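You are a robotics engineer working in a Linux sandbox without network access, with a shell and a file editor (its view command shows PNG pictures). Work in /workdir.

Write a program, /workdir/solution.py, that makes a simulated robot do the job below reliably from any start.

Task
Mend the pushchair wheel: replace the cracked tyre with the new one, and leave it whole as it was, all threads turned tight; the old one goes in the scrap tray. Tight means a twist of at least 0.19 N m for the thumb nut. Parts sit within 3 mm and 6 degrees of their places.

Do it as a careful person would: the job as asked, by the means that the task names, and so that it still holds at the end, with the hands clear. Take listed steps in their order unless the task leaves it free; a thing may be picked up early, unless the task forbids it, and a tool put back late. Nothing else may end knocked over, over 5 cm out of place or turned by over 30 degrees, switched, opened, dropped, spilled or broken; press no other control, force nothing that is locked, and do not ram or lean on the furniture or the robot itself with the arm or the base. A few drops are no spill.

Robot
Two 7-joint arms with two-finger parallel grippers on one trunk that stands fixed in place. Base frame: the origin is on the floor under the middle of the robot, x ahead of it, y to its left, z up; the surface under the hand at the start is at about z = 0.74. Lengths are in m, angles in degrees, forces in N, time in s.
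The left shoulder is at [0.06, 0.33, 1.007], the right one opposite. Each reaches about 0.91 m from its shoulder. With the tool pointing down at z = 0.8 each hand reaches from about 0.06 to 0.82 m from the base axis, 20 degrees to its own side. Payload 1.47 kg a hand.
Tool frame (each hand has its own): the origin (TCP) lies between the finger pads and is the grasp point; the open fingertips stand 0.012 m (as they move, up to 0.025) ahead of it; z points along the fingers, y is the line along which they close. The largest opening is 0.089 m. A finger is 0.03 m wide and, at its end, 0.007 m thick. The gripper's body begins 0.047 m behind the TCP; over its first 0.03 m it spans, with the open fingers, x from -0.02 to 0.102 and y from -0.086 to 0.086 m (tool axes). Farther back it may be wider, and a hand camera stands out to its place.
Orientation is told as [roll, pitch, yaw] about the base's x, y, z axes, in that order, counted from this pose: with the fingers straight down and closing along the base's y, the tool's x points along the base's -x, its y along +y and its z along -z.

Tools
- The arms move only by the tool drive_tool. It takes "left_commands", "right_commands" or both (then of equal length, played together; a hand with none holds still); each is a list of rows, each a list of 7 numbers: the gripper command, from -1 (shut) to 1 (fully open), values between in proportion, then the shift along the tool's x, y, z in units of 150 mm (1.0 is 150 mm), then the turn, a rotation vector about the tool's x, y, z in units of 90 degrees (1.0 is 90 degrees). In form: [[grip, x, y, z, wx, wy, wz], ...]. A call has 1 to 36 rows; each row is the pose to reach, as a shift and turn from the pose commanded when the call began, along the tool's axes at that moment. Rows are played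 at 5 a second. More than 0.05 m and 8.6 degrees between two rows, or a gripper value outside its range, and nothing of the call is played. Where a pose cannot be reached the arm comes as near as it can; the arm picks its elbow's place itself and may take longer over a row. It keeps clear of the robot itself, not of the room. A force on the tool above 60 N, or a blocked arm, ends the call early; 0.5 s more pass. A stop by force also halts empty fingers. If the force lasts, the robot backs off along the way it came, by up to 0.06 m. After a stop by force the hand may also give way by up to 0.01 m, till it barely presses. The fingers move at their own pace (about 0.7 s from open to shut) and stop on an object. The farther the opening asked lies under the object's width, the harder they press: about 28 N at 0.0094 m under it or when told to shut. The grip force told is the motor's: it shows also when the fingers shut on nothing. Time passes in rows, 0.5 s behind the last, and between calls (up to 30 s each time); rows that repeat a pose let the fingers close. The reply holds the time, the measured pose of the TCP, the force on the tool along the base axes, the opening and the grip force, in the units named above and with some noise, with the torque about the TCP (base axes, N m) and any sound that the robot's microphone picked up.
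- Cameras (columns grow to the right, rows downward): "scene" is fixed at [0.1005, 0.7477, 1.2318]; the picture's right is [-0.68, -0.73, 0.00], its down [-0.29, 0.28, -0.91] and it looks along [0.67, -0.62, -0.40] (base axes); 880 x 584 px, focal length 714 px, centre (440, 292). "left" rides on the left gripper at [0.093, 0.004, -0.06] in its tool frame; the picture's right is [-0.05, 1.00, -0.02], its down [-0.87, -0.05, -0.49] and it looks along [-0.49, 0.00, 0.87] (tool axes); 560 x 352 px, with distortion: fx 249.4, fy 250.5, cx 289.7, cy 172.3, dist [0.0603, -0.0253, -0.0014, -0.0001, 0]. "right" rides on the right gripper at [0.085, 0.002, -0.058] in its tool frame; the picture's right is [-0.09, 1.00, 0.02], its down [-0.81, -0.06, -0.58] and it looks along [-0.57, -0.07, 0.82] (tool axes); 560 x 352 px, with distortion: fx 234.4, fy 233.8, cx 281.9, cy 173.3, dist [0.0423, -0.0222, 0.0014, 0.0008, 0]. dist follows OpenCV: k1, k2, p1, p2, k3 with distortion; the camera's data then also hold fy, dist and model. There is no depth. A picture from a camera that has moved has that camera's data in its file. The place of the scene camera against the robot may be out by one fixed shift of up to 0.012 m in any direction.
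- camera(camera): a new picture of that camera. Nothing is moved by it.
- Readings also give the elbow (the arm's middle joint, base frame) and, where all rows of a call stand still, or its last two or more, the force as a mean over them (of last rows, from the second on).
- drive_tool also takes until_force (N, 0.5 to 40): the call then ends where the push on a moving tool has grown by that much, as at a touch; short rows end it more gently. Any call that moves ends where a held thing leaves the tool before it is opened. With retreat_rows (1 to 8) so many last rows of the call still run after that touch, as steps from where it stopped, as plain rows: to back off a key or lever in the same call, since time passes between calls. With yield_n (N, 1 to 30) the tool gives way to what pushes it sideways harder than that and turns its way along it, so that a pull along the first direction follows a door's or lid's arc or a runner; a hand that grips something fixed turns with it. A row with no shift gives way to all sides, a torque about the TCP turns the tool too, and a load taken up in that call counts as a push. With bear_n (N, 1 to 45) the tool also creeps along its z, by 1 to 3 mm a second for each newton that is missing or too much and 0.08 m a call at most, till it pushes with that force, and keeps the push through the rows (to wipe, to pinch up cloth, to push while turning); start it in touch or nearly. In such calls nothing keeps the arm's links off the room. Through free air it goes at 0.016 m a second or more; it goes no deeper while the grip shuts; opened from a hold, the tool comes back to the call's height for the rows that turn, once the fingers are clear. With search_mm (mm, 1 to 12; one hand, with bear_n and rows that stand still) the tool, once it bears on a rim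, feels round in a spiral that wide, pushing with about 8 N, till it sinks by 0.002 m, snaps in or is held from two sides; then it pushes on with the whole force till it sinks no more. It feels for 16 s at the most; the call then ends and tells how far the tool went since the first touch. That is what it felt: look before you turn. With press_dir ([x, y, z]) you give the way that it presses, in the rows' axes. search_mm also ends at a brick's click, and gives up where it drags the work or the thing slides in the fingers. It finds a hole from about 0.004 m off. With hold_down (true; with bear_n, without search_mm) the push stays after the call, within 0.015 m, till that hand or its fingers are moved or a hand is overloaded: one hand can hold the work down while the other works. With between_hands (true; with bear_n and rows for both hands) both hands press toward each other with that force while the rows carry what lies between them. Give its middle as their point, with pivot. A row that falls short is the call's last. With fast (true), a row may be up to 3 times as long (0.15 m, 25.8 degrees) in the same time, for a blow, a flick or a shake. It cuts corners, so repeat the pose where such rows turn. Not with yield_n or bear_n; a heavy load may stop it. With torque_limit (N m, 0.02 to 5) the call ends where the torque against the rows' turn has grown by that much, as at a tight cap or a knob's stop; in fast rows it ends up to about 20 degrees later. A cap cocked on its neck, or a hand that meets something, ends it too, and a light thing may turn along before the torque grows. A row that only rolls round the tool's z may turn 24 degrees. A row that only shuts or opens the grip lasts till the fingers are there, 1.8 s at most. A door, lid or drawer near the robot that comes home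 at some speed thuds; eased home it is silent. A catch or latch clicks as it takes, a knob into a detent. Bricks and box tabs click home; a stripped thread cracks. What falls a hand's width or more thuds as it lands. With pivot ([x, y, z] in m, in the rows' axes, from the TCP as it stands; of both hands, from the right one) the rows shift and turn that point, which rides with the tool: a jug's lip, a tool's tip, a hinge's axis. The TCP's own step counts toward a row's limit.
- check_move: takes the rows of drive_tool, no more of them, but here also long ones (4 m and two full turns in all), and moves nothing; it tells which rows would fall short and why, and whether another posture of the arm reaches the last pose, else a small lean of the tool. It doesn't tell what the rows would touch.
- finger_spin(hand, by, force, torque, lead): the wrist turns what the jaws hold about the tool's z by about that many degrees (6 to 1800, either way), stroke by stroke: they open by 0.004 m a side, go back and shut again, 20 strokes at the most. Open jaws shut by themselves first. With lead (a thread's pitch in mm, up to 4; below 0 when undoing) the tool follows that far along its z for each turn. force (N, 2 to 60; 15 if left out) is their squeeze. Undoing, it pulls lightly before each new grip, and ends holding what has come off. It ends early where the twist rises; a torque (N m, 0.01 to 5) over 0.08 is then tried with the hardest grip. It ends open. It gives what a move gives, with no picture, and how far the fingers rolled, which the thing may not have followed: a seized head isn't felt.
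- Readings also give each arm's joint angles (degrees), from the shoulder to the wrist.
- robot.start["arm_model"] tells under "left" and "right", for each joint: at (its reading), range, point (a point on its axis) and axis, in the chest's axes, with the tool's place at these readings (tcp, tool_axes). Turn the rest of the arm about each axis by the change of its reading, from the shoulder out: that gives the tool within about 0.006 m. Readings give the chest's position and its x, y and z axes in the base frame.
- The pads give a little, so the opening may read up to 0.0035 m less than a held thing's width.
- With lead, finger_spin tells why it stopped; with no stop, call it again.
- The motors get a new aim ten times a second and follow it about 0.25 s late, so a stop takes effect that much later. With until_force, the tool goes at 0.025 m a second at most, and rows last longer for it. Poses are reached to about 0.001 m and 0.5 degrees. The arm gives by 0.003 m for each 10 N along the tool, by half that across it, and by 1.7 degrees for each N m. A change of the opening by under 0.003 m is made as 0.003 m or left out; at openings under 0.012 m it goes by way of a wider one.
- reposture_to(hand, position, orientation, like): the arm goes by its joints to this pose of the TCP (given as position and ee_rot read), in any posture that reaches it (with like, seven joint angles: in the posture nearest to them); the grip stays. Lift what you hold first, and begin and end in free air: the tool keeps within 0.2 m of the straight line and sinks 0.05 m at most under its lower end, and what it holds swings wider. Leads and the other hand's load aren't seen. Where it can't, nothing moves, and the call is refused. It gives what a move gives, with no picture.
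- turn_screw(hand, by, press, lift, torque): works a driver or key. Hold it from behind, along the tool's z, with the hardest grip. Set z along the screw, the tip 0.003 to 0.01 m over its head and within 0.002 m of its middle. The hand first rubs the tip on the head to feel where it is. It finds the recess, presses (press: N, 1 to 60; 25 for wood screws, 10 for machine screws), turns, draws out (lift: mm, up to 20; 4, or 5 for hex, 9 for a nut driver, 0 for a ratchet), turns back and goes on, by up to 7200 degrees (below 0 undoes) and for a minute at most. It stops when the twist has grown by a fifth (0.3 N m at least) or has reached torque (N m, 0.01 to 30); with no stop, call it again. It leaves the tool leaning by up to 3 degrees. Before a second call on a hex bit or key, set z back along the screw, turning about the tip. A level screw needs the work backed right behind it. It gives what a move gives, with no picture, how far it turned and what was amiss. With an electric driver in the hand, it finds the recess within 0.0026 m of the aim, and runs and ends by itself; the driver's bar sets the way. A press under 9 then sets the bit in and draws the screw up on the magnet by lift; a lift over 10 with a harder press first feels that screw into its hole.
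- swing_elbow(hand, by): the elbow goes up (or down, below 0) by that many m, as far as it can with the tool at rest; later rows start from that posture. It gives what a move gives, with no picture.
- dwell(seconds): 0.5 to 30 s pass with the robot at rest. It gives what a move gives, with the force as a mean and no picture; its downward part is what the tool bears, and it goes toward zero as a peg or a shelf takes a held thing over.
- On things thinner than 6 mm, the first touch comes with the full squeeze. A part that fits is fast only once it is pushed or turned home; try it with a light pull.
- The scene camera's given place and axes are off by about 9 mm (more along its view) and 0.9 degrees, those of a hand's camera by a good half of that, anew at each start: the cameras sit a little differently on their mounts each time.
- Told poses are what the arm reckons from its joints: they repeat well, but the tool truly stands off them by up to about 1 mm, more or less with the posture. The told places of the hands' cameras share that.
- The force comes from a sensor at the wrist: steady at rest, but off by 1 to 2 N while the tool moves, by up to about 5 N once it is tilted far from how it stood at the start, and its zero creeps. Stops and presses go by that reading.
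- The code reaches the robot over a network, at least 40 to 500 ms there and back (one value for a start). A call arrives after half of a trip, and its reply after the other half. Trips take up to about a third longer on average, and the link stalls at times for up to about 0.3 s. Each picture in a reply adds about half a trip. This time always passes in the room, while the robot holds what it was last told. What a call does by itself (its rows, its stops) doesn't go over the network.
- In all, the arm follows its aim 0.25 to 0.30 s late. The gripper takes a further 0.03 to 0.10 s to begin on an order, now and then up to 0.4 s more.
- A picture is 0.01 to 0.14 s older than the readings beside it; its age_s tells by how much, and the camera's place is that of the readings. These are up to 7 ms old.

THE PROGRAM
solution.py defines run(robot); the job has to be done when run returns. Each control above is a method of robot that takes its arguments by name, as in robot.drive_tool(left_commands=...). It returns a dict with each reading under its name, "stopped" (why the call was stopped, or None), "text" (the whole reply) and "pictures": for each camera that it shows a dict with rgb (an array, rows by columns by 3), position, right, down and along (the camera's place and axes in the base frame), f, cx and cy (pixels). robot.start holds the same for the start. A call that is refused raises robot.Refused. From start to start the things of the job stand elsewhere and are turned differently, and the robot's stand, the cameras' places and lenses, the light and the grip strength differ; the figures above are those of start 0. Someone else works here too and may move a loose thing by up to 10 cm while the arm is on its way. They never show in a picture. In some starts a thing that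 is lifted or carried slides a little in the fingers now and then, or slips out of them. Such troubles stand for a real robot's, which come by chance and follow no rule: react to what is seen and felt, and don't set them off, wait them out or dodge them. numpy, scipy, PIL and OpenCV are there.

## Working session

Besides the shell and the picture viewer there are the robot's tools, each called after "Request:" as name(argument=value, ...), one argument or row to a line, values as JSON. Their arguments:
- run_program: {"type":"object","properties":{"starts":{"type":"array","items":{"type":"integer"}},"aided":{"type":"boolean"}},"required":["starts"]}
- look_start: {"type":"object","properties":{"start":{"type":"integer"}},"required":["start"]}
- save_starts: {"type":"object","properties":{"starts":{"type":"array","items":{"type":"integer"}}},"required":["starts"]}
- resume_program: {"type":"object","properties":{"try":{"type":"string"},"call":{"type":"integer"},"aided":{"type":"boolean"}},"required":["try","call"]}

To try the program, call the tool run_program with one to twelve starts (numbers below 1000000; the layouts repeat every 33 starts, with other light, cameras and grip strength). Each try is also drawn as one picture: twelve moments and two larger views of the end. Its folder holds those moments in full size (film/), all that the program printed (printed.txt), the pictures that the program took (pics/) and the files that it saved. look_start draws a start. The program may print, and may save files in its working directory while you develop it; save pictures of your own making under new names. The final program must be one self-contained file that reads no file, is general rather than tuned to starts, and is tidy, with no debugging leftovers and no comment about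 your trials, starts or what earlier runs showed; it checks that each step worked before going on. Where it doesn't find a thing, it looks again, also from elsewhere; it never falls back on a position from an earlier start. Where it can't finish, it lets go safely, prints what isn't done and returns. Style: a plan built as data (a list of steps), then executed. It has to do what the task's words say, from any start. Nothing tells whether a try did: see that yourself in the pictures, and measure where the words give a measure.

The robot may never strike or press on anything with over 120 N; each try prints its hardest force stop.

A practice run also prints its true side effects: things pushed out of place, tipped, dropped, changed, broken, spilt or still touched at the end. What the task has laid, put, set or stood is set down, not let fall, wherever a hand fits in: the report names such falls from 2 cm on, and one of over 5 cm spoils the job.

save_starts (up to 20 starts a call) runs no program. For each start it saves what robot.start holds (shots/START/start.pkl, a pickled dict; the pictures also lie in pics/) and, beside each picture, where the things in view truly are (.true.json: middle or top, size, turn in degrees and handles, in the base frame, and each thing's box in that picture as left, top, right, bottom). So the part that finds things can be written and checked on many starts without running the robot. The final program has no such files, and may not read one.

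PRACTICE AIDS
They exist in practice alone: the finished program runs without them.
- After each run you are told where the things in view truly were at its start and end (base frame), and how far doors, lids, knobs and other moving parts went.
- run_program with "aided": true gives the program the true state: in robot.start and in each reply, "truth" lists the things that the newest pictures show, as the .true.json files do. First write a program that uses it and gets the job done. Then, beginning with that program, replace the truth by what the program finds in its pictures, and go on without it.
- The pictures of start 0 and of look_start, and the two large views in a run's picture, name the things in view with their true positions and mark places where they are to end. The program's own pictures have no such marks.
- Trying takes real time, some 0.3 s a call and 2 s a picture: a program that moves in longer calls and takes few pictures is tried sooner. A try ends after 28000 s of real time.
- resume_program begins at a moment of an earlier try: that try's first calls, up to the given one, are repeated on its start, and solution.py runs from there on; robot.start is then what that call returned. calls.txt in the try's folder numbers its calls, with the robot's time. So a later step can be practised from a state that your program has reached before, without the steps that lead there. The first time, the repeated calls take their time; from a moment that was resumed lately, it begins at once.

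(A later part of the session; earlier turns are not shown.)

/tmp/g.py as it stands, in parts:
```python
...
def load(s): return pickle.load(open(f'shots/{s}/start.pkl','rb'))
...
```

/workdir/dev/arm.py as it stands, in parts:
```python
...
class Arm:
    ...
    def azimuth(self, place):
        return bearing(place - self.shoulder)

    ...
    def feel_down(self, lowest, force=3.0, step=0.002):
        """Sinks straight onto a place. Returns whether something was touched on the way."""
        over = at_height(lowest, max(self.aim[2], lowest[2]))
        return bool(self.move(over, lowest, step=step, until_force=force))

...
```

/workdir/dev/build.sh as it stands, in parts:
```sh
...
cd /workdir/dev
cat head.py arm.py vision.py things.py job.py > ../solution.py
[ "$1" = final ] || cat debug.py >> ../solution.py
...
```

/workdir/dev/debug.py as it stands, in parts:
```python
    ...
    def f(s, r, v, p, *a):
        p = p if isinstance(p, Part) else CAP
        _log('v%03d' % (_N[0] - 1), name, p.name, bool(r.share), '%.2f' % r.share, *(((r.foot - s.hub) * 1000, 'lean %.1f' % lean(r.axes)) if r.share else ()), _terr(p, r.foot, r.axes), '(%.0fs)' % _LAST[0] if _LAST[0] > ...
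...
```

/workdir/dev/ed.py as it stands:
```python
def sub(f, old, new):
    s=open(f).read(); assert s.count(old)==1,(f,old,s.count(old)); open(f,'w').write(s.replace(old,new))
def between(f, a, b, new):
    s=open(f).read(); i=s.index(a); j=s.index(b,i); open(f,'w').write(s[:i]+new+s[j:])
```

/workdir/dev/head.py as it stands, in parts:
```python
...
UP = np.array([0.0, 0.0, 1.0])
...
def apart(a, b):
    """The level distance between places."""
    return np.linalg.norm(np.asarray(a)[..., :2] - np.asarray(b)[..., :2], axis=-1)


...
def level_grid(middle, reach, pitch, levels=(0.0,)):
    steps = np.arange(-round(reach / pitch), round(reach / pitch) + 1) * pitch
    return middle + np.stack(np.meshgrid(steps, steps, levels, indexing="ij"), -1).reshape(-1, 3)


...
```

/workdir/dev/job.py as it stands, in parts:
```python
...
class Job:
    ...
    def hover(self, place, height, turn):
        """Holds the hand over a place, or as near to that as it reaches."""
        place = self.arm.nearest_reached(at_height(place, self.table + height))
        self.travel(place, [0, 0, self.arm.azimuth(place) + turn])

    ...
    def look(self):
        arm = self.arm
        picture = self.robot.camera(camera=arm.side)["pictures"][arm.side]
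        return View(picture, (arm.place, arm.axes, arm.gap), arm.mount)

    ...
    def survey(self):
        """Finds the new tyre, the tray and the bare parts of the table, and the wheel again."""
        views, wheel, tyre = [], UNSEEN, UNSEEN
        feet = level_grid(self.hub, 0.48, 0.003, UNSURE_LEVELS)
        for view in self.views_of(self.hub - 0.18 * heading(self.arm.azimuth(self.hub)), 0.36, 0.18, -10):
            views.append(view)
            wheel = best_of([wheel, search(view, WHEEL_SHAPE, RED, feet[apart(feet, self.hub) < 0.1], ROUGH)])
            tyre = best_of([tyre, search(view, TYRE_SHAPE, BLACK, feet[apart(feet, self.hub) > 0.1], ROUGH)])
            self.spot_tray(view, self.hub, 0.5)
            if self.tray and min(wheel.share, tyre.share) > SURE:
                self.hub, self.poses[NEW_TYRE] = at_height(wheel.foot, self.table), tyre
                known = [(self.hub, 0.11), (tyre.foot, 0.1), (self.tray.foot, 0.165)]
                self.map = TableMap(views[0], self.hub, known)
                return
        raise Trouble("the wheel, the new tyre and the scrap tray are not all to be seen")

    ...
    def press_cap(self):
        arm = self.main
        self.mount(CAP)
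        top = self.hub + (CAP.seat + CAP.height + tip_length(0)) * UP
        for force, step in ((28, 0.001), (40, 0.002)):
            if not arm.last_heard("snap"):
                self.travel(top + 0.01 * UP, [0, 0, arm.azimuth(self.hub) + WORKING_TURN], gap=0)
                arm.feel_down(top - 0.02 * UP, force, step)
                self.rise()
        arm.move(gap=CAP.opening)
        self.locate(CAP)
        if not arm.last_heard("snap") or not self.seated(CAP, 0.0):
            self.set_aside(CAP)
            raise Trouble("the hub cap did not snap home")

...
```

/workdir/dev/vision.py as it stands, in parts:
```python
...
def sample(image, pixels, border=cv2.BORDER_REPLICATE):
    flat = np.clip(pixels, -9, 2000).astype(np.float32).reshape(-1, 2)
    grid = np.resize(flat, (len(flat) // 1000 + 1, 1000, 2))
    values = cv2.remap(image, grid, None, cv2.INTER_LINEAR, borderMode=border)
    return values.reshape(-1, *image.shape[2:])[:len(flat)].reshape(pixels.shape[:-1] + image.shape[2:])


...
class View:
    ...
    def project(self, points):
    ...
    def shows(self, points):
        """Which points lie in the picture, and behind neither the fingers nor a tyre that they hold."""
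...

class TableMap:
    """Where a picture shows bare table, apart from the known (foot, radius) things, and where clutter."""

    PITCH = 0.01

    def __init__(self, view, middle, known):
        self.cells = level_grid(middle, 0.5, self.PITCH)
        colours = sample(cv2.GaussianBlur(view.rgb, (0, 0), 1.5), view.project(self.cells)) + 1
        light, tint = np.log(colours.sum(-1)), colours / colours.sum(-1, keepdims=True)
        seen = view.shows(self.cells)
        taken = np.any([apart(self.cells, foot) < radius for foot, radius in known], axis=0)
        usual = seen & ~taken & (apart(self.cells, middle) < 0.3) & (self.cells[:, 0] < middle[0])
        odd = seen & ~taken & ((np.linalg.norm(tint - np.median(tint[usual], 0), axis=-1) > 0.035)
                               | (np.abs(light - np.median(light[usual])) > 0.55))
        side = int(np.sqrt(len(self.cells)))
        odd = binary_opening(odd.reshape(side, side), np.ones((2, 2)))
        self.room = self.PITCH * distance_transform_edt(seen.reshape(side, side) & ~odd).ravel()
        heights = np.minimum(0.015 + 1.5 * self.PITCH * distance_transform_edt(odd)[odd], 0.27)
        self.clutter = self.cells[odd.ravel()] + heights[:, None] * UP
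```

Request:
run_program(
  starts=[45,47,49,50,51,52,53,55,57,59,60,61],
  aided=true,
)

```text
start 45: the program ran to its end; ended at 960 s after 335 calls; force stops 0; side effects: none; picture: runs/023_start45/film.png
truly, at the start (base frame, m): new tyre middle [0.62, -0.285, 0.752], turned -26.0 degrees; outer rim middle [0.649, -0.078, 0.813], turned -96.0 degrees; hub cap middle [0.649, -0.078, 0.85], turned -96.0 degrees; cracked tyre middle [0.649, -0.078, 0.796], turned -96.0 degrees; scrap top [0.677, 0.082, 0.741], turned -97.0 degrees
truly, at the end (base frame, m): inner rim middle [0.649, -0.078, 0.786], turned -97.0 degrees; new tyre middle [0.649, -0.078, 0.796], turned -9.0 degrees; outer rim middle [0.649, -0.078, 0.813], turned -99.0 degrees; axle spacer middle [0.649, -0.078, 0.834], turned -98.0 degrees; thumb nut middle [0.649, -0.078, 0.846], turned 47.0 degrees; hub cap middle [0.649, -0.078, 0.85], turned -97.0 degrees; cracked tyre middle [0.677, 0.079, 0.756], turned -111.0 degrees; scrap top [0.677, 0.082, 0.741], turned -97.0 degrees
The wheel is mended, and the cracked tyre lies in the scrap tray.

start 47: the program ran to its end; ended at 914 s after 302 calls; force stops 0; side effects: none; picture: runs/023_start47/film.png
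truly, at the start (base frame, m): inner rim middle [0.644, 0.162, 0.798], turned -81.0 degrees; new tyre middle [0.555, 0.37, 0.764], turned -75.0 degrees; outer rim middle [0.644, 0.162, 0.825], turned -81.0 degrees; hub cap middle [0.644, 0.162, 0.862], turned -81.0 degrees; cracked tyre middle [0.644, 0.162, 0.808], turned -81.0 degrees; scrap top [0.629, -0.108, 0.753], turned -70.0 degrees; scrap tray middle [0.629, -0.108, 0.763], turned -70.0 degrees
truly, at the end (base frame, m): inner rim middle [0.644, 0.161, 0.798], turned -79.0 degrees; new tyre middle [0.644, 0.162, 0.808], turned -45.0 degrees; outer rim middle [0.645, 0.162, 0.825], turned -80.0 degrees; hub cap middle [0.644, 0.162, 0.862], turned -87.0 degrees; cracked tyre middle [0.632, -0.108, 0.768], turned -110.0 degrees; scrap top [0.629, -0.108, 0.753], turned -70.0 degrees
The wheel is mended, and the cracked tyre lies in the scrap tray.

start 49: the program ran to its end; ended at 894 s after 333 calls; force stops 0; side effects: none; picture: runs/023_start49/film.png
truly, at the start (base frame, m): new tyre middle [0.655, -0.006, 0.751], turned -115.0 degrees; outer rim middle [0.625, 0.243, 0.812], turned -81.0 degrees; hub cap middle [0.625, 0.243, 0.849], turned -81.0 degrees; cracked tyre middle [0.625, 0.243, 0.795], turned -81.0 degrees; scrap top [0.603, 0.462, 0.74], turned -85.0 degrees; scrap tray middle [0.603, 0.462, 0.75], turned -85.0 degrees
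truly, at the end (base frame, m): new tyre middle [0.625, 0.243, 0.795], turned -86.0 degrees; outer rim middle [0.626, 0.243, 0.812], turned -81.0 degrees; hub cap middle [0.625, 0.243, 0.849], turned 17.0 degrees; cracked tyre middle [0.604, 0.46, 0.755], turned -59.0 degrees; scrap top [0.603, 0.462, 0.74], turned -85.0 degrees
Trying to pull the hub cap off: the hub cap has slipped out of the fingers
Trying to take the spacer off: the fingers did not get hold of the spacer
The wheel is mended, and the cracked tyre lies in the scrap tray.

start 50: the program ran to its end; ended at 836 s after 294 calls; force stops 0; side effects: none; picture: runs/023_start50/film.png
truly, at the start (base frame, m): new tyre middle [0.637, 0.371, 0.76], turned -25.0 degrees; outer rim middle [0.635, 0.159, 0.821], turned -92.0 degrees; hub cap middle [0.635, 0.159, 0.858], turned -92.0 degrees; cracked tyre middle [0.635, 0.159, 0.804], turned -92.0 degrees; scrap top [0.649, -0.067, 0.749], turned -73.0 degrees
truly, at the end (base frame, m): inner rim middle [0.635, 0.159, 0.794], turned -93.0 degrees; new tyre middle [0.635, 0.158, 0.804], turned -46.0 degrees; outer rim middle [0.635, 0.158, 0.821], turned -92.0 degrees; hub cap middle [0.635, 0.159, 0.858], turned -91.0 degrees; cracked tyre middle [0.65, -0.068, 0.764], turned -130.0 degrees; scrap top [0.649, -0.067, 0.749], turned -73.0 degrees
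The wheel is mended, and the cracked tyre lies in the scrap tray.

start 51: the program ran to its end; ended at 998 s after 350 calls; force stops 0; side effects: none; picture: runs/023_start51/film.png
truly, at the start (base frame, m): new tyre middle [0.57, 0.314, 0.755], turned 42.0 degrees; outer rim middle [0.618, 0.084, 0.816], turned -89.0 degrees; hub cap middle [0.618, 0.084, 0.853], turned -89.0 degrees; cracked tyre middle [0.618, 0.084, 0.799], turned -89.0 degrees; scrap top [0.635, -0.138, 0.744], turned -89.0 degrees
truly, at the end (base frame, m): new tyre middle [0.619, 0.085, 0.799], turned 71.0 degrees; outer rim middle [0.619, 0.084, 0.816], turned -88.0 degrees; hub cap middle [0.618, 0.084, 0.853], turned -89.0 degrees; cracked tyre middle [0.637, -0.138, 0.759], turned -152.0 degrees; scrap top [0.635, -0.138, 0.744], turned -89.0 degrees
Trying to fit the spacer: the spacer has slipped out of the fingers
The wheel is mended, and the cracked tyre lies in the scrap tray.

start 52: the program ran to its end; ended at 1196 s after 353 calls; force stops 0; side effects: none; picture: runs/023_start52/film.png
truly, at the start (base frame, m): inner rim middle [0.659, 0.158, 0.785], turned -77.0 degrees; new tyre middle [0.631, 0.311, 0.751], turned -100.0 degrees; outer rim middle [0.659, 0.158, 0.812], turned -77.0 degrees; hub cap middle [0.659, 0.158, 0.849], turned -77.0 degrees; cracked tyre middle [0.659, 0.158, 0.795], turned -77.0 degrees; scrap top [0.681, -0.083, 0.74], turned -64.0 degrees
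truly, at the end (base frame, m): new tyre middle [0.659, 0.159, 0.795], turned -115.0 degrees; outer rim middle [0.659, 0.159, 0.812], turned -77.0 degrees; hub cap middle [0.659, 0.158, 0.849], turned -77.0 degrees; cracked tyre middle [0.682, -0.082, 0.755], turned 77.0 degrees; scrap top [0.681, -0.083, 0.74], turned -64.0 degrees
The wheel is mended, and the cracked tyre lies in the scrap tray.

start 53: the program ran to its end; ended at 990 s after 366 calls; force stops 0; side effects: none; picture: runs/023_start53/film.png
truly, at the start (base frame, m): new tyre middle [0.702, 0.378, 0.756], turned -63.0 degrees; outer rim middle [0.695, 0.116, 0.817], turned -94.0 degrees; hub cap middle [0.695, 0.116, 0.854], turned -94.0 degrees; cracked tyre middle [0.695, 0.116, 0.8], turned -94.0 degrees; scrap top [0.661, -0.085, 0.745], turned -90.0 degrees; scrap tray middle [0.661, -0.085, 0.755], turned -90.0 degrees
truly, at the end (base frame, m): new tyre middle [0.695, 0.116, 0.8], turned -96.0 degrees; outer rim middle [0.694, 0.116, 0.817], turned -93.0 degrees; hub cap middle [0.695, 0.116, 0.854], turned -89.0 degrees; cracked tyre middle [0.662, -0.085, 0.76], turned 54.0 degrees; scrap top [0.661, -0.085, 0.745], turned -90.0 degrees
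Trying to put the cracked tyre in the scrap tray: the scrap tray is no longer where it was
Trying to put the cracked tyre in the scrap tray: the scrap tray is no longer where it was
Trying to fit the hub cap and press it home: the left arm did not arrive: stopped in row 7 (left hand): the held thing left the tool; the commanded pose is now the measured one
The wheel is mended, and the cracked tyre lies in the scrap tray.

start 55: the program ran to its end; ended at 1819 s after 770 calls; force stops 0; side effects: none; picture: runs/023_start55/film.png
truly, at the start (base frame, m): new tyre middle [0.524, 0.265, 0.764], turned -76.0 degrees; outer rim middle [0.651, 0.073, 0.825], turned -85.0 degrees; hub cap middle [0.651, 0.073, 0.862], turned -85.0 degrees; cracked tyre middle [0.651, 0.073, 0.808], turned -85.0 degrees; scrap top [0.613, -0.151, 0.753], turned -129.0 degrees; scrap tray middle [0.613, -0.151, 0.763], turned -129.0 degrees
truly, at the end (base frame, m): new tyre middle [0.651, 0.073, 0.808], turned -42.0 degrees; outer rim middle [0.651, 0.073, 0.825], turned -85.0 degrees; axle spacer middle [0.651, 0.073, 0.846], turned -86.0 degrees; thumb nut middle [0.651, 0.073, 0.858], turned -154.0 degrees; hub cap middle [0.494, 0.103, 0.767], turned -157.0 degrees; cracked tyre middle [0.613, -0.15, 0.768], turned -90.0 degrees; scrap top [0.613, -0.151, 0.753], turned -129.0 degrees
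Trying to take the spacer off: the left arm did not arrive: stopped in row 5 (left hand): the held thing left the tool; the commanded pose is now the measured one
Trying to fit the hub cap and press it home: the hub cap is no longer where it was
Trying to fit the hub cap and press it home: the hub cap did not snap home
Trying to fit the hub cap and press it home: the hub cap did not snap home
Trying to fit the hub cap and press it home: the hub cap did not snap home
Trying to fit the hub cap and press it home: the hub cap did not snap home
Trying to fit the hub cap and press it home: the hub cap did not snap home
Trying to fit the hub cap and press it home: the hub cap did not snap home
Trying to fit the hub cap and press it home: the left arm did not arrive: stopped in row 9 (left hand): the held thing left the tool; the commanded pose is now the measured one
Trying to fit the hub cap and press it home: the hub cap sat askew in the fingers
Trying to fit the hub cap and press it home: the hub cap did not snap home
Not done: fit the hub cap and press it home; take the hands clear

start 57: the program ran to its end; ended at 901 s after 340 calls; force stops 0; side effects: none; picture: runs/023_start57/film.png
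truly, at the start (base frame, m): new tyre middle [0.588, 0.522, 0.763], turned -142.0 degrees; outer rim middle [0.68, 0.298, 0.824], turned -79.0 degrees; hub cap middle [0.68, 0.298, 0.861], turned -79.0 degrees; cracked tyre middle [0.68, 0.298, 0.807], turned -79.0 degrees; scrap top [0.667, 0.066, 0.752], turned -111.0 degrees; scrap tray middle [0.667, 0.066, 0.762], turned -111.0 degrees
truly, at the end (base frame, m): new tyre middle [0.68, 0.298, 0.807], turned -165.0 degrees; outer rim middle [0.68, 0.298, 0.824], turned -78.0 degrees; hub cap middle [0.68, 0.298, 0.861], turned -149.0 degrees; cracked tyre middle [0.668, 0.064, 0.767], turned -91.0 degrees
Trying to pull the hub cap off: the hub cap has slipped out of the fingers
Trying to pull the hub cap off: the hub cap does not stand on the table
The wheel is mended, and the cracked tyre lies in the scrap tray.

start 59: the program ran to its end; ended at 881 s after 314 calls; force stops 0; side effects: none; picture: runs/023_start59/film.png
truly, at the start (base frame, m): inner rim middle [0.675, -0.169, 0.783], turned -88.0 degrees; new tyre middle [0.702, -0.42, 0.749], turned -152.0 degrees; outer rim middle [0.675, -0.169, 0.81], turned -88.0 degrees; hub cap middle [0.675, -0.169, 0.847], turned -88.0 degrees; cracked tyre middle [0.675, -0.169, 0.793], turned -88.0 degrees; scrap top [0.598, 0.1, 0.738], turned -89.0 degrees; scrap tray middle [0.598, 0.1, 0.748], turned -89.0 degrees
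truly, at the end (base frame, m): new tyre middle [0.674, -0.169, 0.793], turned -132.0 degrees; outer rim middle [0.674, -0.169, 0.81], turned -89.0 degrees; hub cap middle [0.675, -0.169, 0.847], turned -89.0 degrees; cracked tyre middle [0.6, 0.099, 0.753], turned -100.0 degrees; scrap top [0.598, 0.1, 0.738], turned -89.0 degrees
Trying to put the cracked tyre in the scrap tray: the cracked tyre caught on something
The wheel is mended, and the cracked tyre lies in the scrap tray.

start 60: the program ran to its end; ended at 535 s after 169 calls; force stops 0; side effects: none; picture: runs/023_start60/film.png
truly, at the start (base frame, m): inner rim middle [0.682, -0.166, 0.78], turned -85.0 degrees; new tyre middle [0.657, -0.451, 0.746], turned 45.0 degrees; outer rim middle [0.682, -0.166, 0.807], turned -85.0 degrees; hub cap middle [0.682, -0.166, 0.844], turned -85.0 degrees; cracked tyre middle [0.682, -0.166, 0.79], turned -85.0 degrees; scrap top [0.717, 0.047, 0.735], turned -58.0 degrees; scrap tray middle [0.717, 0.047, 0.745], turned -58.0 degrees
truly, at the end (base frame, m): inner rim middle [0.682, -0.165, 0.78], turned -85.0 degrees; new tyre middle [0.657, -0.451, 0.746], turned 45.0 degrees; outer rim middle [0.507, -0.002, 0.747], turned -63.0 degrees; axle spacer middle [0.536, -0.232, 0.736], turned -58.0 degrees; thumb nut middle [0.616, -0.312, 0.738], turned 53.0 degrees; hub cap middle [0.527, -0.132, 0.75], turned -77.0 degrees; cracked tyre middle [0.496, -0.352, 0.746], turned -104.0 degrees; scrap top [0.717, 0.047, 0.735], turned -58.0 degrees
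Trying to put the cracked tyre in the scrap tray: there is no room on the table
Trying to put the cracked tyre in the scrap tray: there is no room on the table
Trying to put the cracked tyre in the scrap tray: there is no room on the table
Trying to put the cracked tyre in the scrap tray: there is no room on the table
Trying to put the cracked tyre in the scrap tray: there is no room on the table
Trying to put the cracked tyre in the scrap tray: there is no room on the table
Trying to put the cracked tyre in the scrap tray: there is no room on the table
Trying to put the cracked tyre in the scrap tray: there is no room on the table
Trying to put the cracked tyre in the scrap tray: there is no room on the table
Trying to put the cracked tyre in the scrap tray: there is no room on the table
Not done: put the cracked tyre in the scrap tray; fit the new tyre; fit the outer rim, turned as it was; fit the spacer; fit the thumb nut and turn it tight; fit the hub cap and press it home; take the hands clear

start 61: the program ran to its end; ended at 651 s after 228 calls; force stops 0; side effects: none; picture: runs/023_start61/film.png
truly, at the start (base frame, m): new tyre middle [0.455, 0.457, 0.765], turned -34.0 degrees; outer rim middle [0.637, 0.284, 0.826], turned -77.0 degrees; hub cap middle [0.637, 0.284, 0.862], turned -77.0 degrees; cracked tyre middle [0.637, 0.284, 0.809], turned -77.0 degrees; scrap top [0.654, 0.004, 0.754], turned -79.0 degrees; scrap tray middle [0.654, 0.004, 0.764], turned -79.0 degrees
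truly, at the end (base frame, m): inner rim middle [0.637, 0.284, 0.799], turned -78.0 degrees; new tyre middle [0.455, 0.457, 0.765], turned -34.0 degrees; outer rim middle [0.563, 0.229, 0.799], turned -69.0 degrees; axle spacer middle [0.559, 0.142, 0.755], turned 85.0 degrees; thumb nut middle [0.618, 0.444, 0.757], turned -71.0 degrees; hub cap middle [0.478, 0.262, 0.768], turned -52.0 degrees; cracked tyre middle [0.638, 0.284, 0.809], turned -78.0 degrees; scrap top [0.654, 0.004, 0.754], turned -79.0 degrees
Trying to take the outer rim off: the left arm did not arrive: stopped in row 6 (left hand): the held thing left the tool; the commanded pose is now the measured one
Trying to take the outer rim off: the outer rim is no longer where it was
Trying to take the outer rim off: the outer rim is no longer where it was
Trying to take the outer rim off: the outer rim is no longer where it was
Trying to take the outer rim off: the hand met something on the way to the outer rim
Trying to take the outer rim off: the hand met something on the way to the outer rim
Trying to take the outer rim off: the outer rim is no longer where it was
Trying to take the outer rim off: the hand met something on the way to the outer rim
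Trying to take the outer rim off: the outer rim is no longer where it was
Trying to take the outer rim off: the outer rim is no longer where it was
Not done: take the outer rim off; put the cracked tyre in the scrap tray; fit the new tyre; fit the outer rim, turned as it was; fit the spacer; fit the thumb nut and turn it tight; fit the hub cap and press it home; take the hands clear
```

```bash
cd /workdir/dev; ./ctx 023_start55 "did not snap" 24 0 200 | head -12; echo; for d in ../runs/023_*; do echo -n "${d##*start}: "; grep -A1 "snap'" $d/log.txt | sed 's/array//g; s/  */ /g; s/; the commanded pose is now the measured one//' | cut -c1-200 | tr '\n' ' '; echo; done
```

```text
[1055] v101 hold hub cap True 0.76/0.76 [ 0.2 -0.1 28.3] lean [0.1 0.2] gap 39.7 err [ 0.3 0.7 -1.4] tilt 0 yaw -59.0
[1055] roomiest hub cap [ 0.1 -0.1 125.3] [ 0.1 -0.2 -60. ]
[1058] v102 hold hub cap True 0.78/0.78 [-0.3 -0. 27.9] lean [0.2 0.1] gap 39.7 err [ 0.2 -0. -1. ] tilt 0 yaw -85.0
[1061] feel False rel [-0. -0.1 -0.4] h 159.5 F [ 0.5 0.6 -0.4] gap 39.7
[1062] v103 hold hub cap True 0.69/0.72 [ 0.1 0. 27.3] lean [ 0.3 -0.9] gap 39.7 err [ 0.3 0.8 -0.5] tilt 0 yaw -85.0
[1069] feel True rel [-0.1 0. 4.3] h 123.6 F [ 0.3 1. -0.2] gap 39.7
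[1081] v104 spot_standing hub cap True 0.91 [ 0.1 -0.2 96.3] lean 0.1 err [0.1 0.3 0.1] tilt 0 yaw -85.0 
[1092] feel False rel [ 2.9 -0.1 20.9] h 156.7 F [-7. 4.2 25.1] gap 0.0
[1100] feel False rel [ 2.5 -0.5 20.9] h 156.7 F [-6.6 4. 25.6] gap 0.0
[1104] v105 spot_standing hub cap True 0.93 [-0.1 -0.1 95.5] lean 0.1 err [-0.1 -0.5 -0.7] tilt 0 yaw -85.0 
[1106] v106 spot_standing hub cap True 0.93 [-0.1 -0.1 95.4] lean 0.1 err [-0.2 -0.6 -0.8] tilt 0 yaw -85.0 
[1106] roomiest hub cap [ -0.1 -0.1 123.4] [ 0. 0. -60.]

45: [ 951] drive_tool ['until_force'] ['heard: snap', "stopped in row 33 (right hand): the force on the tool changed by as much as was asked; the commanded pose now lies on the row's line, as far along as [ 951] feel True rel [ 0.4 0.7 20.1] h 155.9 F [-0.5 -0.4 0.7] gap 0.0 
47: [ 906] drive_tool ['until_force'] ['heard: snap', "stopped in row 33 (left hand): the force on the tool changed by as much as was asked; the commanded pose now lies on the row's line, as far along as  [ 906] feel True rel [ 0.5 0. 20.1] h 155.9 F [-2.2 1. 3.5] gap 0.0 
49: [ 887] drive_tool ['until_force'] ['heard: snap', "stopped in row 29 (left hand): the force on the tool changed by as much as was asked; the commanded pose now lies on the row's line, as far along as  [ 887] feel True rel [ 0.6 0.4 20. ] h 155.8 F [-1.9 0.2 3.4] gap 0.0 
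50: [ 829] drive_tool ['until_force'] ['heard: snap', "stopped in row 32 (left hand): the force on the tool changed by as much as was asked; the commanded pose now lies on the row's line, as far along as  [ 829] feel True rel [-0.2 0.5 20.1] h 155.9 F [-1.8 0.6 2.2] gap 0.0 
51: [ 990] drive_tool ['until_force'] ['heard: snap', "stopped in row 33 (left hand): the force on the tool changed by as much as was asked; the commanded pose now lies on the row's line, as far along as  [ 990] feel True rel [ 2.1 -0.4 20.1] h 155.9 F [1.1 0.1 3.3] gap 0.0 
52: [1188] drive_tool ['until_force'] ['heard: snap', "stopped in row 33 (left hand): the force on the tool changed by as much as was asked; the commanded pose now lies on the row's line, as far along as  [1188] feel True rel [ 0.8 -0.5 19.8] h 155.6 F [-1.1 0.3 2.5] gap 0.0 
53: [ 982] drive_tool ['until_force'] ['heard: snap', "stopped in row 32 (left hand): the force on the tool changed by as much as was asked; the commanded pose now lies on the row's line, as far along as  [ 982] feel True rel [ 0.4 -0.5 20. ] h 155.8 F [-0.9 0.8 1.8] gap 0.0 
55: 
57: [ 894] drive_tool ['until_force'] ['heard: snap', "stopped in row 33 (left hand): the force on the tool changed by as much as was asked; the commanded pose now lies on the row's line, as far along as  [ 894] feel True rel [ 1. -0.6 20.1] h 155.9 F [-2.1 0.7 2.8] gap 0.0 
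59: [ 874] drive_tool ['until_force'] ['heard: snap', "stopped in row 32 (right hand): the force on the tool changed by as much as was asked; the commanded pose now lies on the row's line, as far along as [ 874] feel True rel [ 0.7 0.2 20.2] h 156.0 F [-2. 0. 2.7] gap 0.0 
60: 
61: 
```

```bash
cd /workdir/dev; ./ctx 023_start61 TROUBLE 4 50 170; grep -h spokes ../runs/023_*/log.txt | awk '{printf "%s/%s ", $(NF-1), $NF}'
```

```text
[ 389] v029 spot_standing outer rim True 0.85 [ 0.1 -0.2 60.1] lean 0.1 err [ 0.6 -0.5 -0.7] tilt 0 yaw -77.0 
[ 392] v029 between outer rim 0.85
[ 395] v030 hold outer rim True 0.87/0.87 [-0.6 -0. 48.1] lean [ 0.1 -0.1] gap 27.1 err [ 0.5 0.2 -0.2] tilt 0 yaw -77.0
[ 395] roomiest outer rim [-198.6 -140.3 48.1] [ 0.1 0.1 -60.1]
[ 397] TROUBLE the left arm did not arrive: stopped in row 6 (left hand): the held thing left the tool ['set_aside', 'park', 'set_down', 'carry', 'travel']
[ 398] == take the outer rim off
[ 400] v031 spot_standing outer rim False 0.00 true [-73.5 -54.7 49.8] tilt 59 
[ 400] v031 spot_leaning outer rim True 0.65 [12.3 -0.9 14.6] lean 7.6 err [ 83.7 54. -19.3] tilt 59 yaw -69.0 
[ 404] v032 spot_again outer rim True 0.63 [10.8 -4.6 14. ] lean 6.3 err [ 82.7 50.6 -19.9] tilt 59 yaw -69.0 
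[ 404] spokes 1.0 -69.0
[ 404] roomiest outer rim [ 5.9 -0.1 62.7] [ 1. -7.5 -10. ]
[ 411] feel False rel [ 0.1 0.8 -0.1] h 80.3 F [ 0.2 -0.1 0.1] gap 42.8
[ 412] v033 spot_again outer rim False 0.00 true [-73.5 -54.7 49.8] tilt 59 
[ 412] TROUBLE the outer rim is no longer where it was ['set_aside', 'take', 'pick_with', 'pick', 'reach_for']
[ 415] == take the outer rim off
[ 418] v034 spot_standing outer rim False 0.00 true [-73.5 -54.7 49.8] tilt 59 
[ 418] v034 spot_leaning outer rim True 0.63 [ 4.7 -14.4 5.6] lean 9.7 err [ 77.6 42.9 -28.4] tilt 59 yaw -69.0 
[ 422] v035 spot_again outer rim False 0.00 true [-73.5 -54.7 49.8] tilt 59 
[ 426] v036 spot_again outer rim False 0.00 true [-73.5 -54.7 49.8] tilt 59 
[ 430] v037 spot_again outer rim False 0.00 true [-73.5 -54.7 49.8] tilt 59 
[ 434] v038 spot_again outer rim False 0.00 true [-73.5 -54.7 49.8] tilt 59 
[ 443] v039 spot_standing outer rim False 0.00 true [-73.5 -54.7 49.8] tilt 59 
[ 443] v039 spot_leaning outer rim True 0.65 [ 9.7 -10.9 12.2] lean 8.6 err [ 81.8 45.6 -21.7] tilt 59 yaw -69.0 
[ 443] spokes -0.7 -69.0
[ 443] roomiest outer rim [ 5.3 -5.2 60.2] [ 2. -8.4 -60.5]
[ 453] feel False rel [-0.1 -0. 1.5] h 79.3 F [0.7 0.2 2.4] gap 42.1
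[ 454] v040 spot_again outer rim False 0.00 true [-73.5 -54.7 49.8] tilt 59 
[ 454] TROUBLE the outer rim is no longer where it was ['set_aside', 'take', 'pick_with', 'pick', 'reach_for']
[ 456] == take the outer rim off
[ 458] v041 spot_standing outer rim False 0.00 true [-73.5 -54.7 49.8] tilt 59 
[ 458] v041 spot_leaning outer rim True 0.70 [ 4.2 -16.8 19.9] lean 24.5 err [ 76.6 44.4 -15.3] tilt 59 yaw -69.0 
[ 458] spokes -27.4 -69.0
[ 458] roomiest outer rim [ 1.3 -0.9 59.2] [ 4.5 19.5 -241.5]
[ 472] feel False rel [ 0.1 -0.5 0.3] h 76.3 F [ 0.1 -0.1 0.2] gap 42.1
[ 473] v042 spot_again outer rim False 0.00 true [-73.5 -54.7 49.8] tilt 59 
[ 473] TROUBLE the outer rim is no longer where it was ['set_aside', 'take', 'pick_with', 'pick', 'reach_for']
[ 476] == take the outer rim off
[ 483] v043 spot_standing outer rim False 0.00 true [-73.5 -54.7 49.8] tilt 59 
[ 483] v043 spot_leaning outer rim True 0.70 [ 5.2 -11.6 6.4] lean 8.8 err [ 77.8 45.3 -27.6] tilt 59 yaw -69.0 
[ 483] spokes -1.6 -69.0
[ 483] roomiest outer rim [ 2.2 -4.8 54.3] [ 3.1 8.2 -220.6]
[ 497] feel True rel [0.3 0.2 7.1] h 79.0 F [-0.6 -0.2 0.6] gap 42.1
[ 497] TROUBLE the hand met something on the way to the outer rim ['set_aside', 'take', 'pick_with', 'pick', 'reach_for']
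[ 500] == take the outer rim off
[ 506] v044 spot_standing outer rim False 0.00 true [-73.5 -54.7 49.8] tilt 59 
[ 506] v044 spot_leaning outer rim True 0.67 [ 5.8 -13.3 4.7] lean 9.6 err [ 78.1 43.7 -29.3] tilt 59 yaw -69.0 
[ 506] spokes -1.1 -69.0
[ 506] roomiest outer rim [ 2. -6.2 52.5] [ 3.9 -8.8 -80.7]
[ 516] feel True rel [0.1 0.1 8.9] h 79.0 F [-0.6 0.2 0.8] gap 42.1
[ 516] TROUBLE the hand met something on the way to the outer rim ['set_aside', 'take', 'pick_with', 'pick', 'reach_for']
1.4/-96.0 29.8/-69.0 30.0/-69.0 -0.9/-99.0 -0.8/-81.0 -27.5/-108.0 -27.4/-108.0 0.7/-80.0 -1.0/-81.0 -32.6/-112.0 -32.9/-112.0 -1.0/-81.0 -0.1/-92.0 -22.5/-114.0 -22.9/-114.0 0.2/-92.0 0.4/-89.0 -26.6/-114.0 -26.3/-114.0 1.1/-88.0 1.1/-77.0 -24.8/-102.0 -24.9/-102.0 0.8/-77.0 -1.1/-94.0 -26.7/-119.0 -26.4/-119.0 0.2/-93.0 -0.3/-85.0 -18.5/-103.0 -18.6/-103.0 -0.6/-85.0 -0.3/-79.0 -35.6/-113.0 -35.4/-113.0 0.1/-78.0 0.2/-88.0 -11.7/-100.0 -11.5/-100.0 -0.1/-89.0 0.1/-85.0 23.8/-63.0 -0.7/-77.0 1.0/-69.0 -0.7/-69.0 -27.4/-69.0 -1.6/-69.0 -1.1/-69.0 -0.4/-69.0 -2.0/-69.0 -0.7/-69.0 -26.5/-69.0 
```

```bash
cd /workdir/dev; cat drops.py; grep -B4 -A1 "TROUBLE the scrap" ../runs/023_start53/log.txt ../runs/022_start30/log.txt -h | sed 's/  */ /g' | cut -c1-170; ./ctx 023_start59 TROUBLE 4 8 170;  ./ctx 023_start49 "TROUBLE the fingers did" 5 6 170; python3 - <<'E'
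import cv2,glob,numpy as np
fs=sorted(glob.glob('/workdir/runs/023_start60/film/*'));print([f.split('/')[-1] for f in fs])
import pickle
d=pickle.load(open(glob.glob('/workdir/runs/023_start60/v000*')[0],'rb'))
a=d['pic']['rgb'][...,::-1]; m=cv2.resize(cv2.imread('/workdir/runs/023_start60/map.png'),(352,352))
d=pickle.load(open(glob.glob('/workdir/runs/023_start61/v031*')[0],'rb'))
cv2.imwrite('/tmp/m.png',np.hstack([a,m,d['pic']['rgb'][...,::-1]]))
E
```

```text
# ---------------------------------------------------------------- practice only: let parts fall on purpose
_play0 = Arm.play; _D = {'hold': None, 'left': None, 'count': {}, 'step': None, 'rng': None}
_att1 = attempt
def attempt(job, title, action, *a):
    if title not in ('lift the hand clear', 'put down what is held'): _D['step'] = title
    import io, contextlib
    with contextlib.redirect_stdout(io.StringIO()): return _att1(job, title, action, *a)
def _play(self, poses, **options):
    job = _J[0]
    if _D['rng'] is None: _D['rng'] = np.random.default_rng(int(abs(self.place[0]) * 1e6) + SEED)
    if not job.hold: _D['hold'] = None
    elif _D['hold'] is None:
        _D['hold'] = True
        _D['left'] = _D['rng'].uniform(0.04, 0.2 if 'fit' in _D['step'] and SEED < 100 else 0.33) if _D['count'].get(_D['step'], 0) < DROPS and not job.askew() else 99
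    if job.hold and not options:
        way = np.cumsum([np.linalg.norm(b[0] - a[0]) for a, b in zip([(self.aim,)] + poses, poses)])
        ok = (way > _D['left']) & np.array([SEED >= 100 or apart(p + tool_axes(a) @ job.hold.foot, job.hub) > job.hold.part.radius + 0.075 for p, a in poses])
        if ok.any():
            k = int(np.argmax(ok)); _D['left'] = 99
            _D['count'][_D['step']] = _D['count'].get(_D['step'], 0) + 1
            _play0(self, poses[:k + 1])
            _log('DROP', job.hold.part.name, (job.held_pose()[0] - job.hub) * 1000)
            self.grip = 2 * (self.gap + 0.012) / FULL_GAP - 1
            _play0(self, poses[k + 1:k + 3] or [poses[k]]); self.grip = -1.0; _play0(self, [(self.aim, self.aim_angles)])
            raise Trouble('dropped on purpose')
        _D['left'] -= way[-1]
    return _play0(self, poses, **options)
Arm.play = _play
[ 524] v051 tray True 0.93 [ -32.7 -213. 0. ] [ 0.3 -12.3]
[ 524] roomiest cracked tyre [ -70.1 -257.9 52.2] [ -0.8 -2. -237.3]
[ 531] v052 hold cracked tyre True 0.82/0.82 [ 2.3 -57.2 48. ] lean [-0.8 2.3] gap 22.1 err [-0.5 -0.4 0.5] tilt 0 yaw 53.0
[ 531] v053 tray True 0.96 [ -32.5 -200.1 0. ] [0.5 0.6]
[ 531] TROUBLE the scrap tray is no longer where it was ['scrap', 'set_down', 'watch_tray']
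[ 531] == lift the hand clear
--
[ 540] v054 tray True 0.95 [ -32.9 -213.2 0. ] [ 0.1 -12.4]
[ 540] roomiest cracked tyre [ -69.6 -258. 51.3] [ -0.8 -2.3 -237.2]
[ 547] v055 hold cracked tyre True 0.49/0.81 [ 2.3 -57.9 45.2] lean [2.5 2.3] gap 20.4 err [ 0.3 -1.4 0.7] tilt 3 yaw 53.0
[ 547] v056 tray True 0.96 [ -32.5 -200.2 0. ] [0.6 0.6]
[ 547] TROUBLE the scrap tray is no longer where it was ['scrap', 'set_down', 'watch_tray']
[ 547] == lift the hand clear
--
[ 512] v044 hold cracked tyre True 0.84/0.84 [ 2. 58.1 47.1] lean [-0.1 1.9] gap 22.1 err [-1.7 -0.2 0.1] tilt 0 yaw -81.0
[ 512] v045 tray True 1.00 [-16.8 170.9 0. ] [-1.3 -0.6]
[ 520] feel False rel [-0.8 0.5 -0.2] h 91.0 F [ 0.1 0. -0.6] gap 22.1
[ 522] v046 tray True 0.76 [ -9.8 157.3 0. ] [ 5.7 -14.3]
[ 522] TROUBLE the scrap tray is no longer where it was ['scrap', 'set_down', 'watch_tray']
[ 522] == lift the hand clear
[ 435] feel False rel [ 0.2 0.3 -0.2] h 108.2 F [-0.4 0.3 0.2] gap 38.9
[ 436] v036 spot_standing cracked tyre True 0.81 [ 0.2 -0.2 43.9] lean 0.2 err [-1. 0.5 -0.7] tilt 0 yaw -88.0 
[ 438] v036 between cracked tyre 0.48
[ 446] TROUBLE the cracked tyre caught on something ['scrap', 'take', 'pick_with', 'pick']
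[ 447] == put the cracked tyre in the scrap tray
[ 450] v037 tray True 0.99 [-75.3 266.6 0. ] [ 0.6 -1.6]
[ 453] v038 spot_standing cracked tyre True 0.89 [ 1.5 0.1 43.8] lean 0.9 err [-0.7 1.1 -0.8] tilt 0 yaw -88.0 
[ 453] roomiest cracked tyre [-23.6 -53.1 91.3] [ 0. -0. -35.7]
[ 459] feel False rel [0.1 0.4 0.1] h 108.5 F [-0.1 0.2 0.2] gap 39.9
[ 460] v039 spot_standing cracked tyre True 0.76 [ 1.6 0.2 43.9] lean 0.3 err [-0.5 1. -0.7] tilt 0 yaw -88.0 
[ 462] v039 between cracked tyre 0.42
[ 364] roomiest spacer [ 0.1 0. 129.9] [ 0. 0. -60.]
[ 370] feel False rel [-0.4 0.5 -0.7] h 146.2 F [-0.2 -0.3 0.5] gap 39.1
[ 370] v031 spot_again spacer True 0.47 [ 0.1 0.3 102.4] lean 0.3 err [-0.3 -0.9 9.8] tilt 0 yaw -81.0 
[ 373] v031 between spacer 0.47
[ 374] TROUBLE the fingers did not get hold of the spacer ['set_aside', 'take', 'pick_with', 'pick']
[ 376] == take the spacer off
[ 377] v032 spot_standing spacer True 0.86 [ 0.2 0. 92. ] lean 0.1 err [-0.3 -1.1 -0.6] tilt 0 yaw -81.0 
[ 377] roomiest spacer [ 0.2 0. 119.5] [ 0. 0. -40.]
[ 383] feel False rel [ 0. -0. -0.] h 136.5 F [ 0. -0.2 0.5] gap 39.9
[ 383] v033 spot_standing spacer True 0.81 [-0.1 -0.1 91.7] lean 0.0 err [-0.6 -1.2 -0.9] tilt 0 yaw -81.0 
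['00_0s.png', '01_17s.png', '02_36s.png', '03_49s.png', '04_63s.png', '05_82s.png', '06_125s.png', '07_325s.png', '08_383s.png', '09_430s.png', '10_506s.png', '11_535s.png']
```

View /tmp/m.png

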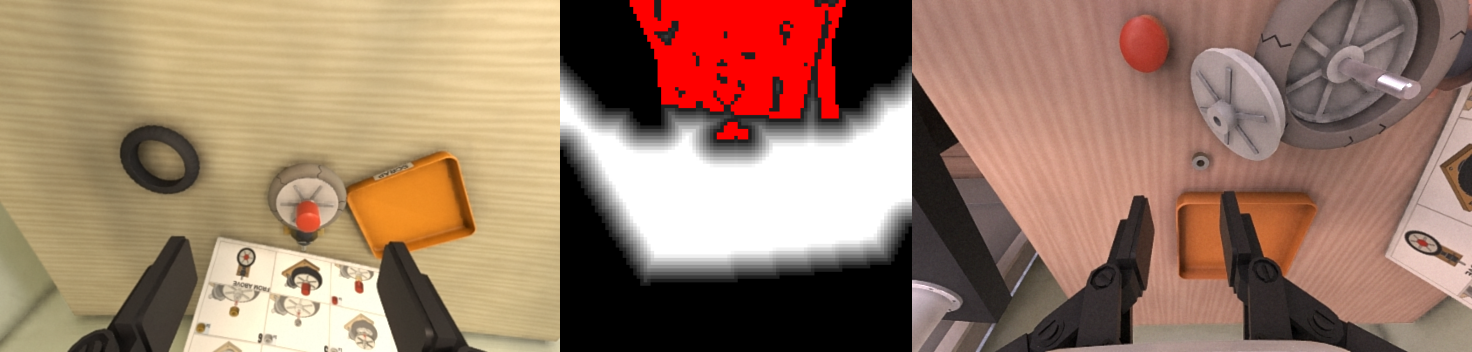

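```bash
cd /workdir/dev; grep "v030" ../runs/023_start49/log.txt; cat > /tmp/e.py <<'E'
import sys; sys.path.insert(0,'/workdir/dev')
from ed import *
sub('job.py','((28, 0.001), (40, 0.002))','((28, 0.002), (40, 0.003))')
sub('job.py','arm.feel_down(top - 0.02 * UP, force, step)','arm.feel_down(top - 0.05 * UP, force, step)')
between('vision.py','class TableMap:','        heights = np.minimum(0.015','''class TableMap:
    """Where pictures show bare table, apart from the known (foot, radius) things, and where clutter."""

    PITCH = 0.01

    def __init__(self, views, middle, known):
        self.cells = level_grid(middle, 0.5, self.PITCH)
        side = int(np.sqrt(len(self.cells)))
        taken = np.any([apart(self.cells, foot) < radius for foot, radius in known], axis=0)
        bare, odd = np.zeros((2, side, side), bool)
        for view in views:
            colours = sample(cv2.GaussianBlur(view.rgb, (0, 0), 1.5), view.project(self.cells)) + 1
            light, tint = np.log(colours.sum(-1)), colours / colours.sum(-1, keepdims=True)
            seen = view.shows(self.cells)
            usual = seen & ~taken & (apart(self.cells, middle) < 0.3) & (self.cells[:, 0] < middle[0])
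            unusual = seen & ~taken & ((np.linalg.norm(tint - np.median(tint[usual], 0), axis=-1) > 0.035)
                                       | (np.abs(light - np.median(light[usual])) > 0.55))
            odd |= binary_opening(unusual.reshape(side, side), np.ones((2, 2))) & ~bare
            bare |= seen.reshape(side, side) & ~odd
        self.room = self.PITCH * distance_transform_edt(bare).ravel()
''')
sub('job.py','''                self.map = TableMap(views[0], self.hub, known)
''','''                self.hover([0.33, self.hub[1] / 2], 0.36, -self.arm.azimuth([0.33, self.hub[1] / 2, 0]) % -360)
                self.map = TableMap([views[0], self.look()], self.hub, known)
''')
E
python3 /tmp/e.py; python3 - <<'E'
import pickle,glob,numpy as np,cv2
ims=[]
for s in (45,49,57,60):
    d=pickle.load(open(glob.glob('/workdir/runs/023_start%d/v000*'%s)[0],'rb')); print(d['cam'],d['place'],d['axes'][:,0])
    ims.append(d['pic']['rgb'][...,::-1])
cv2.imwrite('/tmp/m.png',np.vstack([np.hstack(ims[:2]),np.hstack(ims[2:])]))
E
```

```text
[ 364] v030 spot_standing spacer True 0.53 [  0.1   0.  102.4] lean 0.0 err [-0.4 -1.1  9.8] tilt 0 yaw -81.0 
right [ 0.4868 -0.1492  1.1   ] [-0.97436413 -0.22494968 -0.00349065]
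left [0.4463 0.2691 1.0999] [-0.94551858  0.32556815  0.        ]
left [0.4878 0.3103 1.0999] [-0.97513599  0.22154546 -0.00523596]
right [ 0.5123 -0.2082  1.0996] [-0.99571863 -0.09237002 -0.00349065]
```

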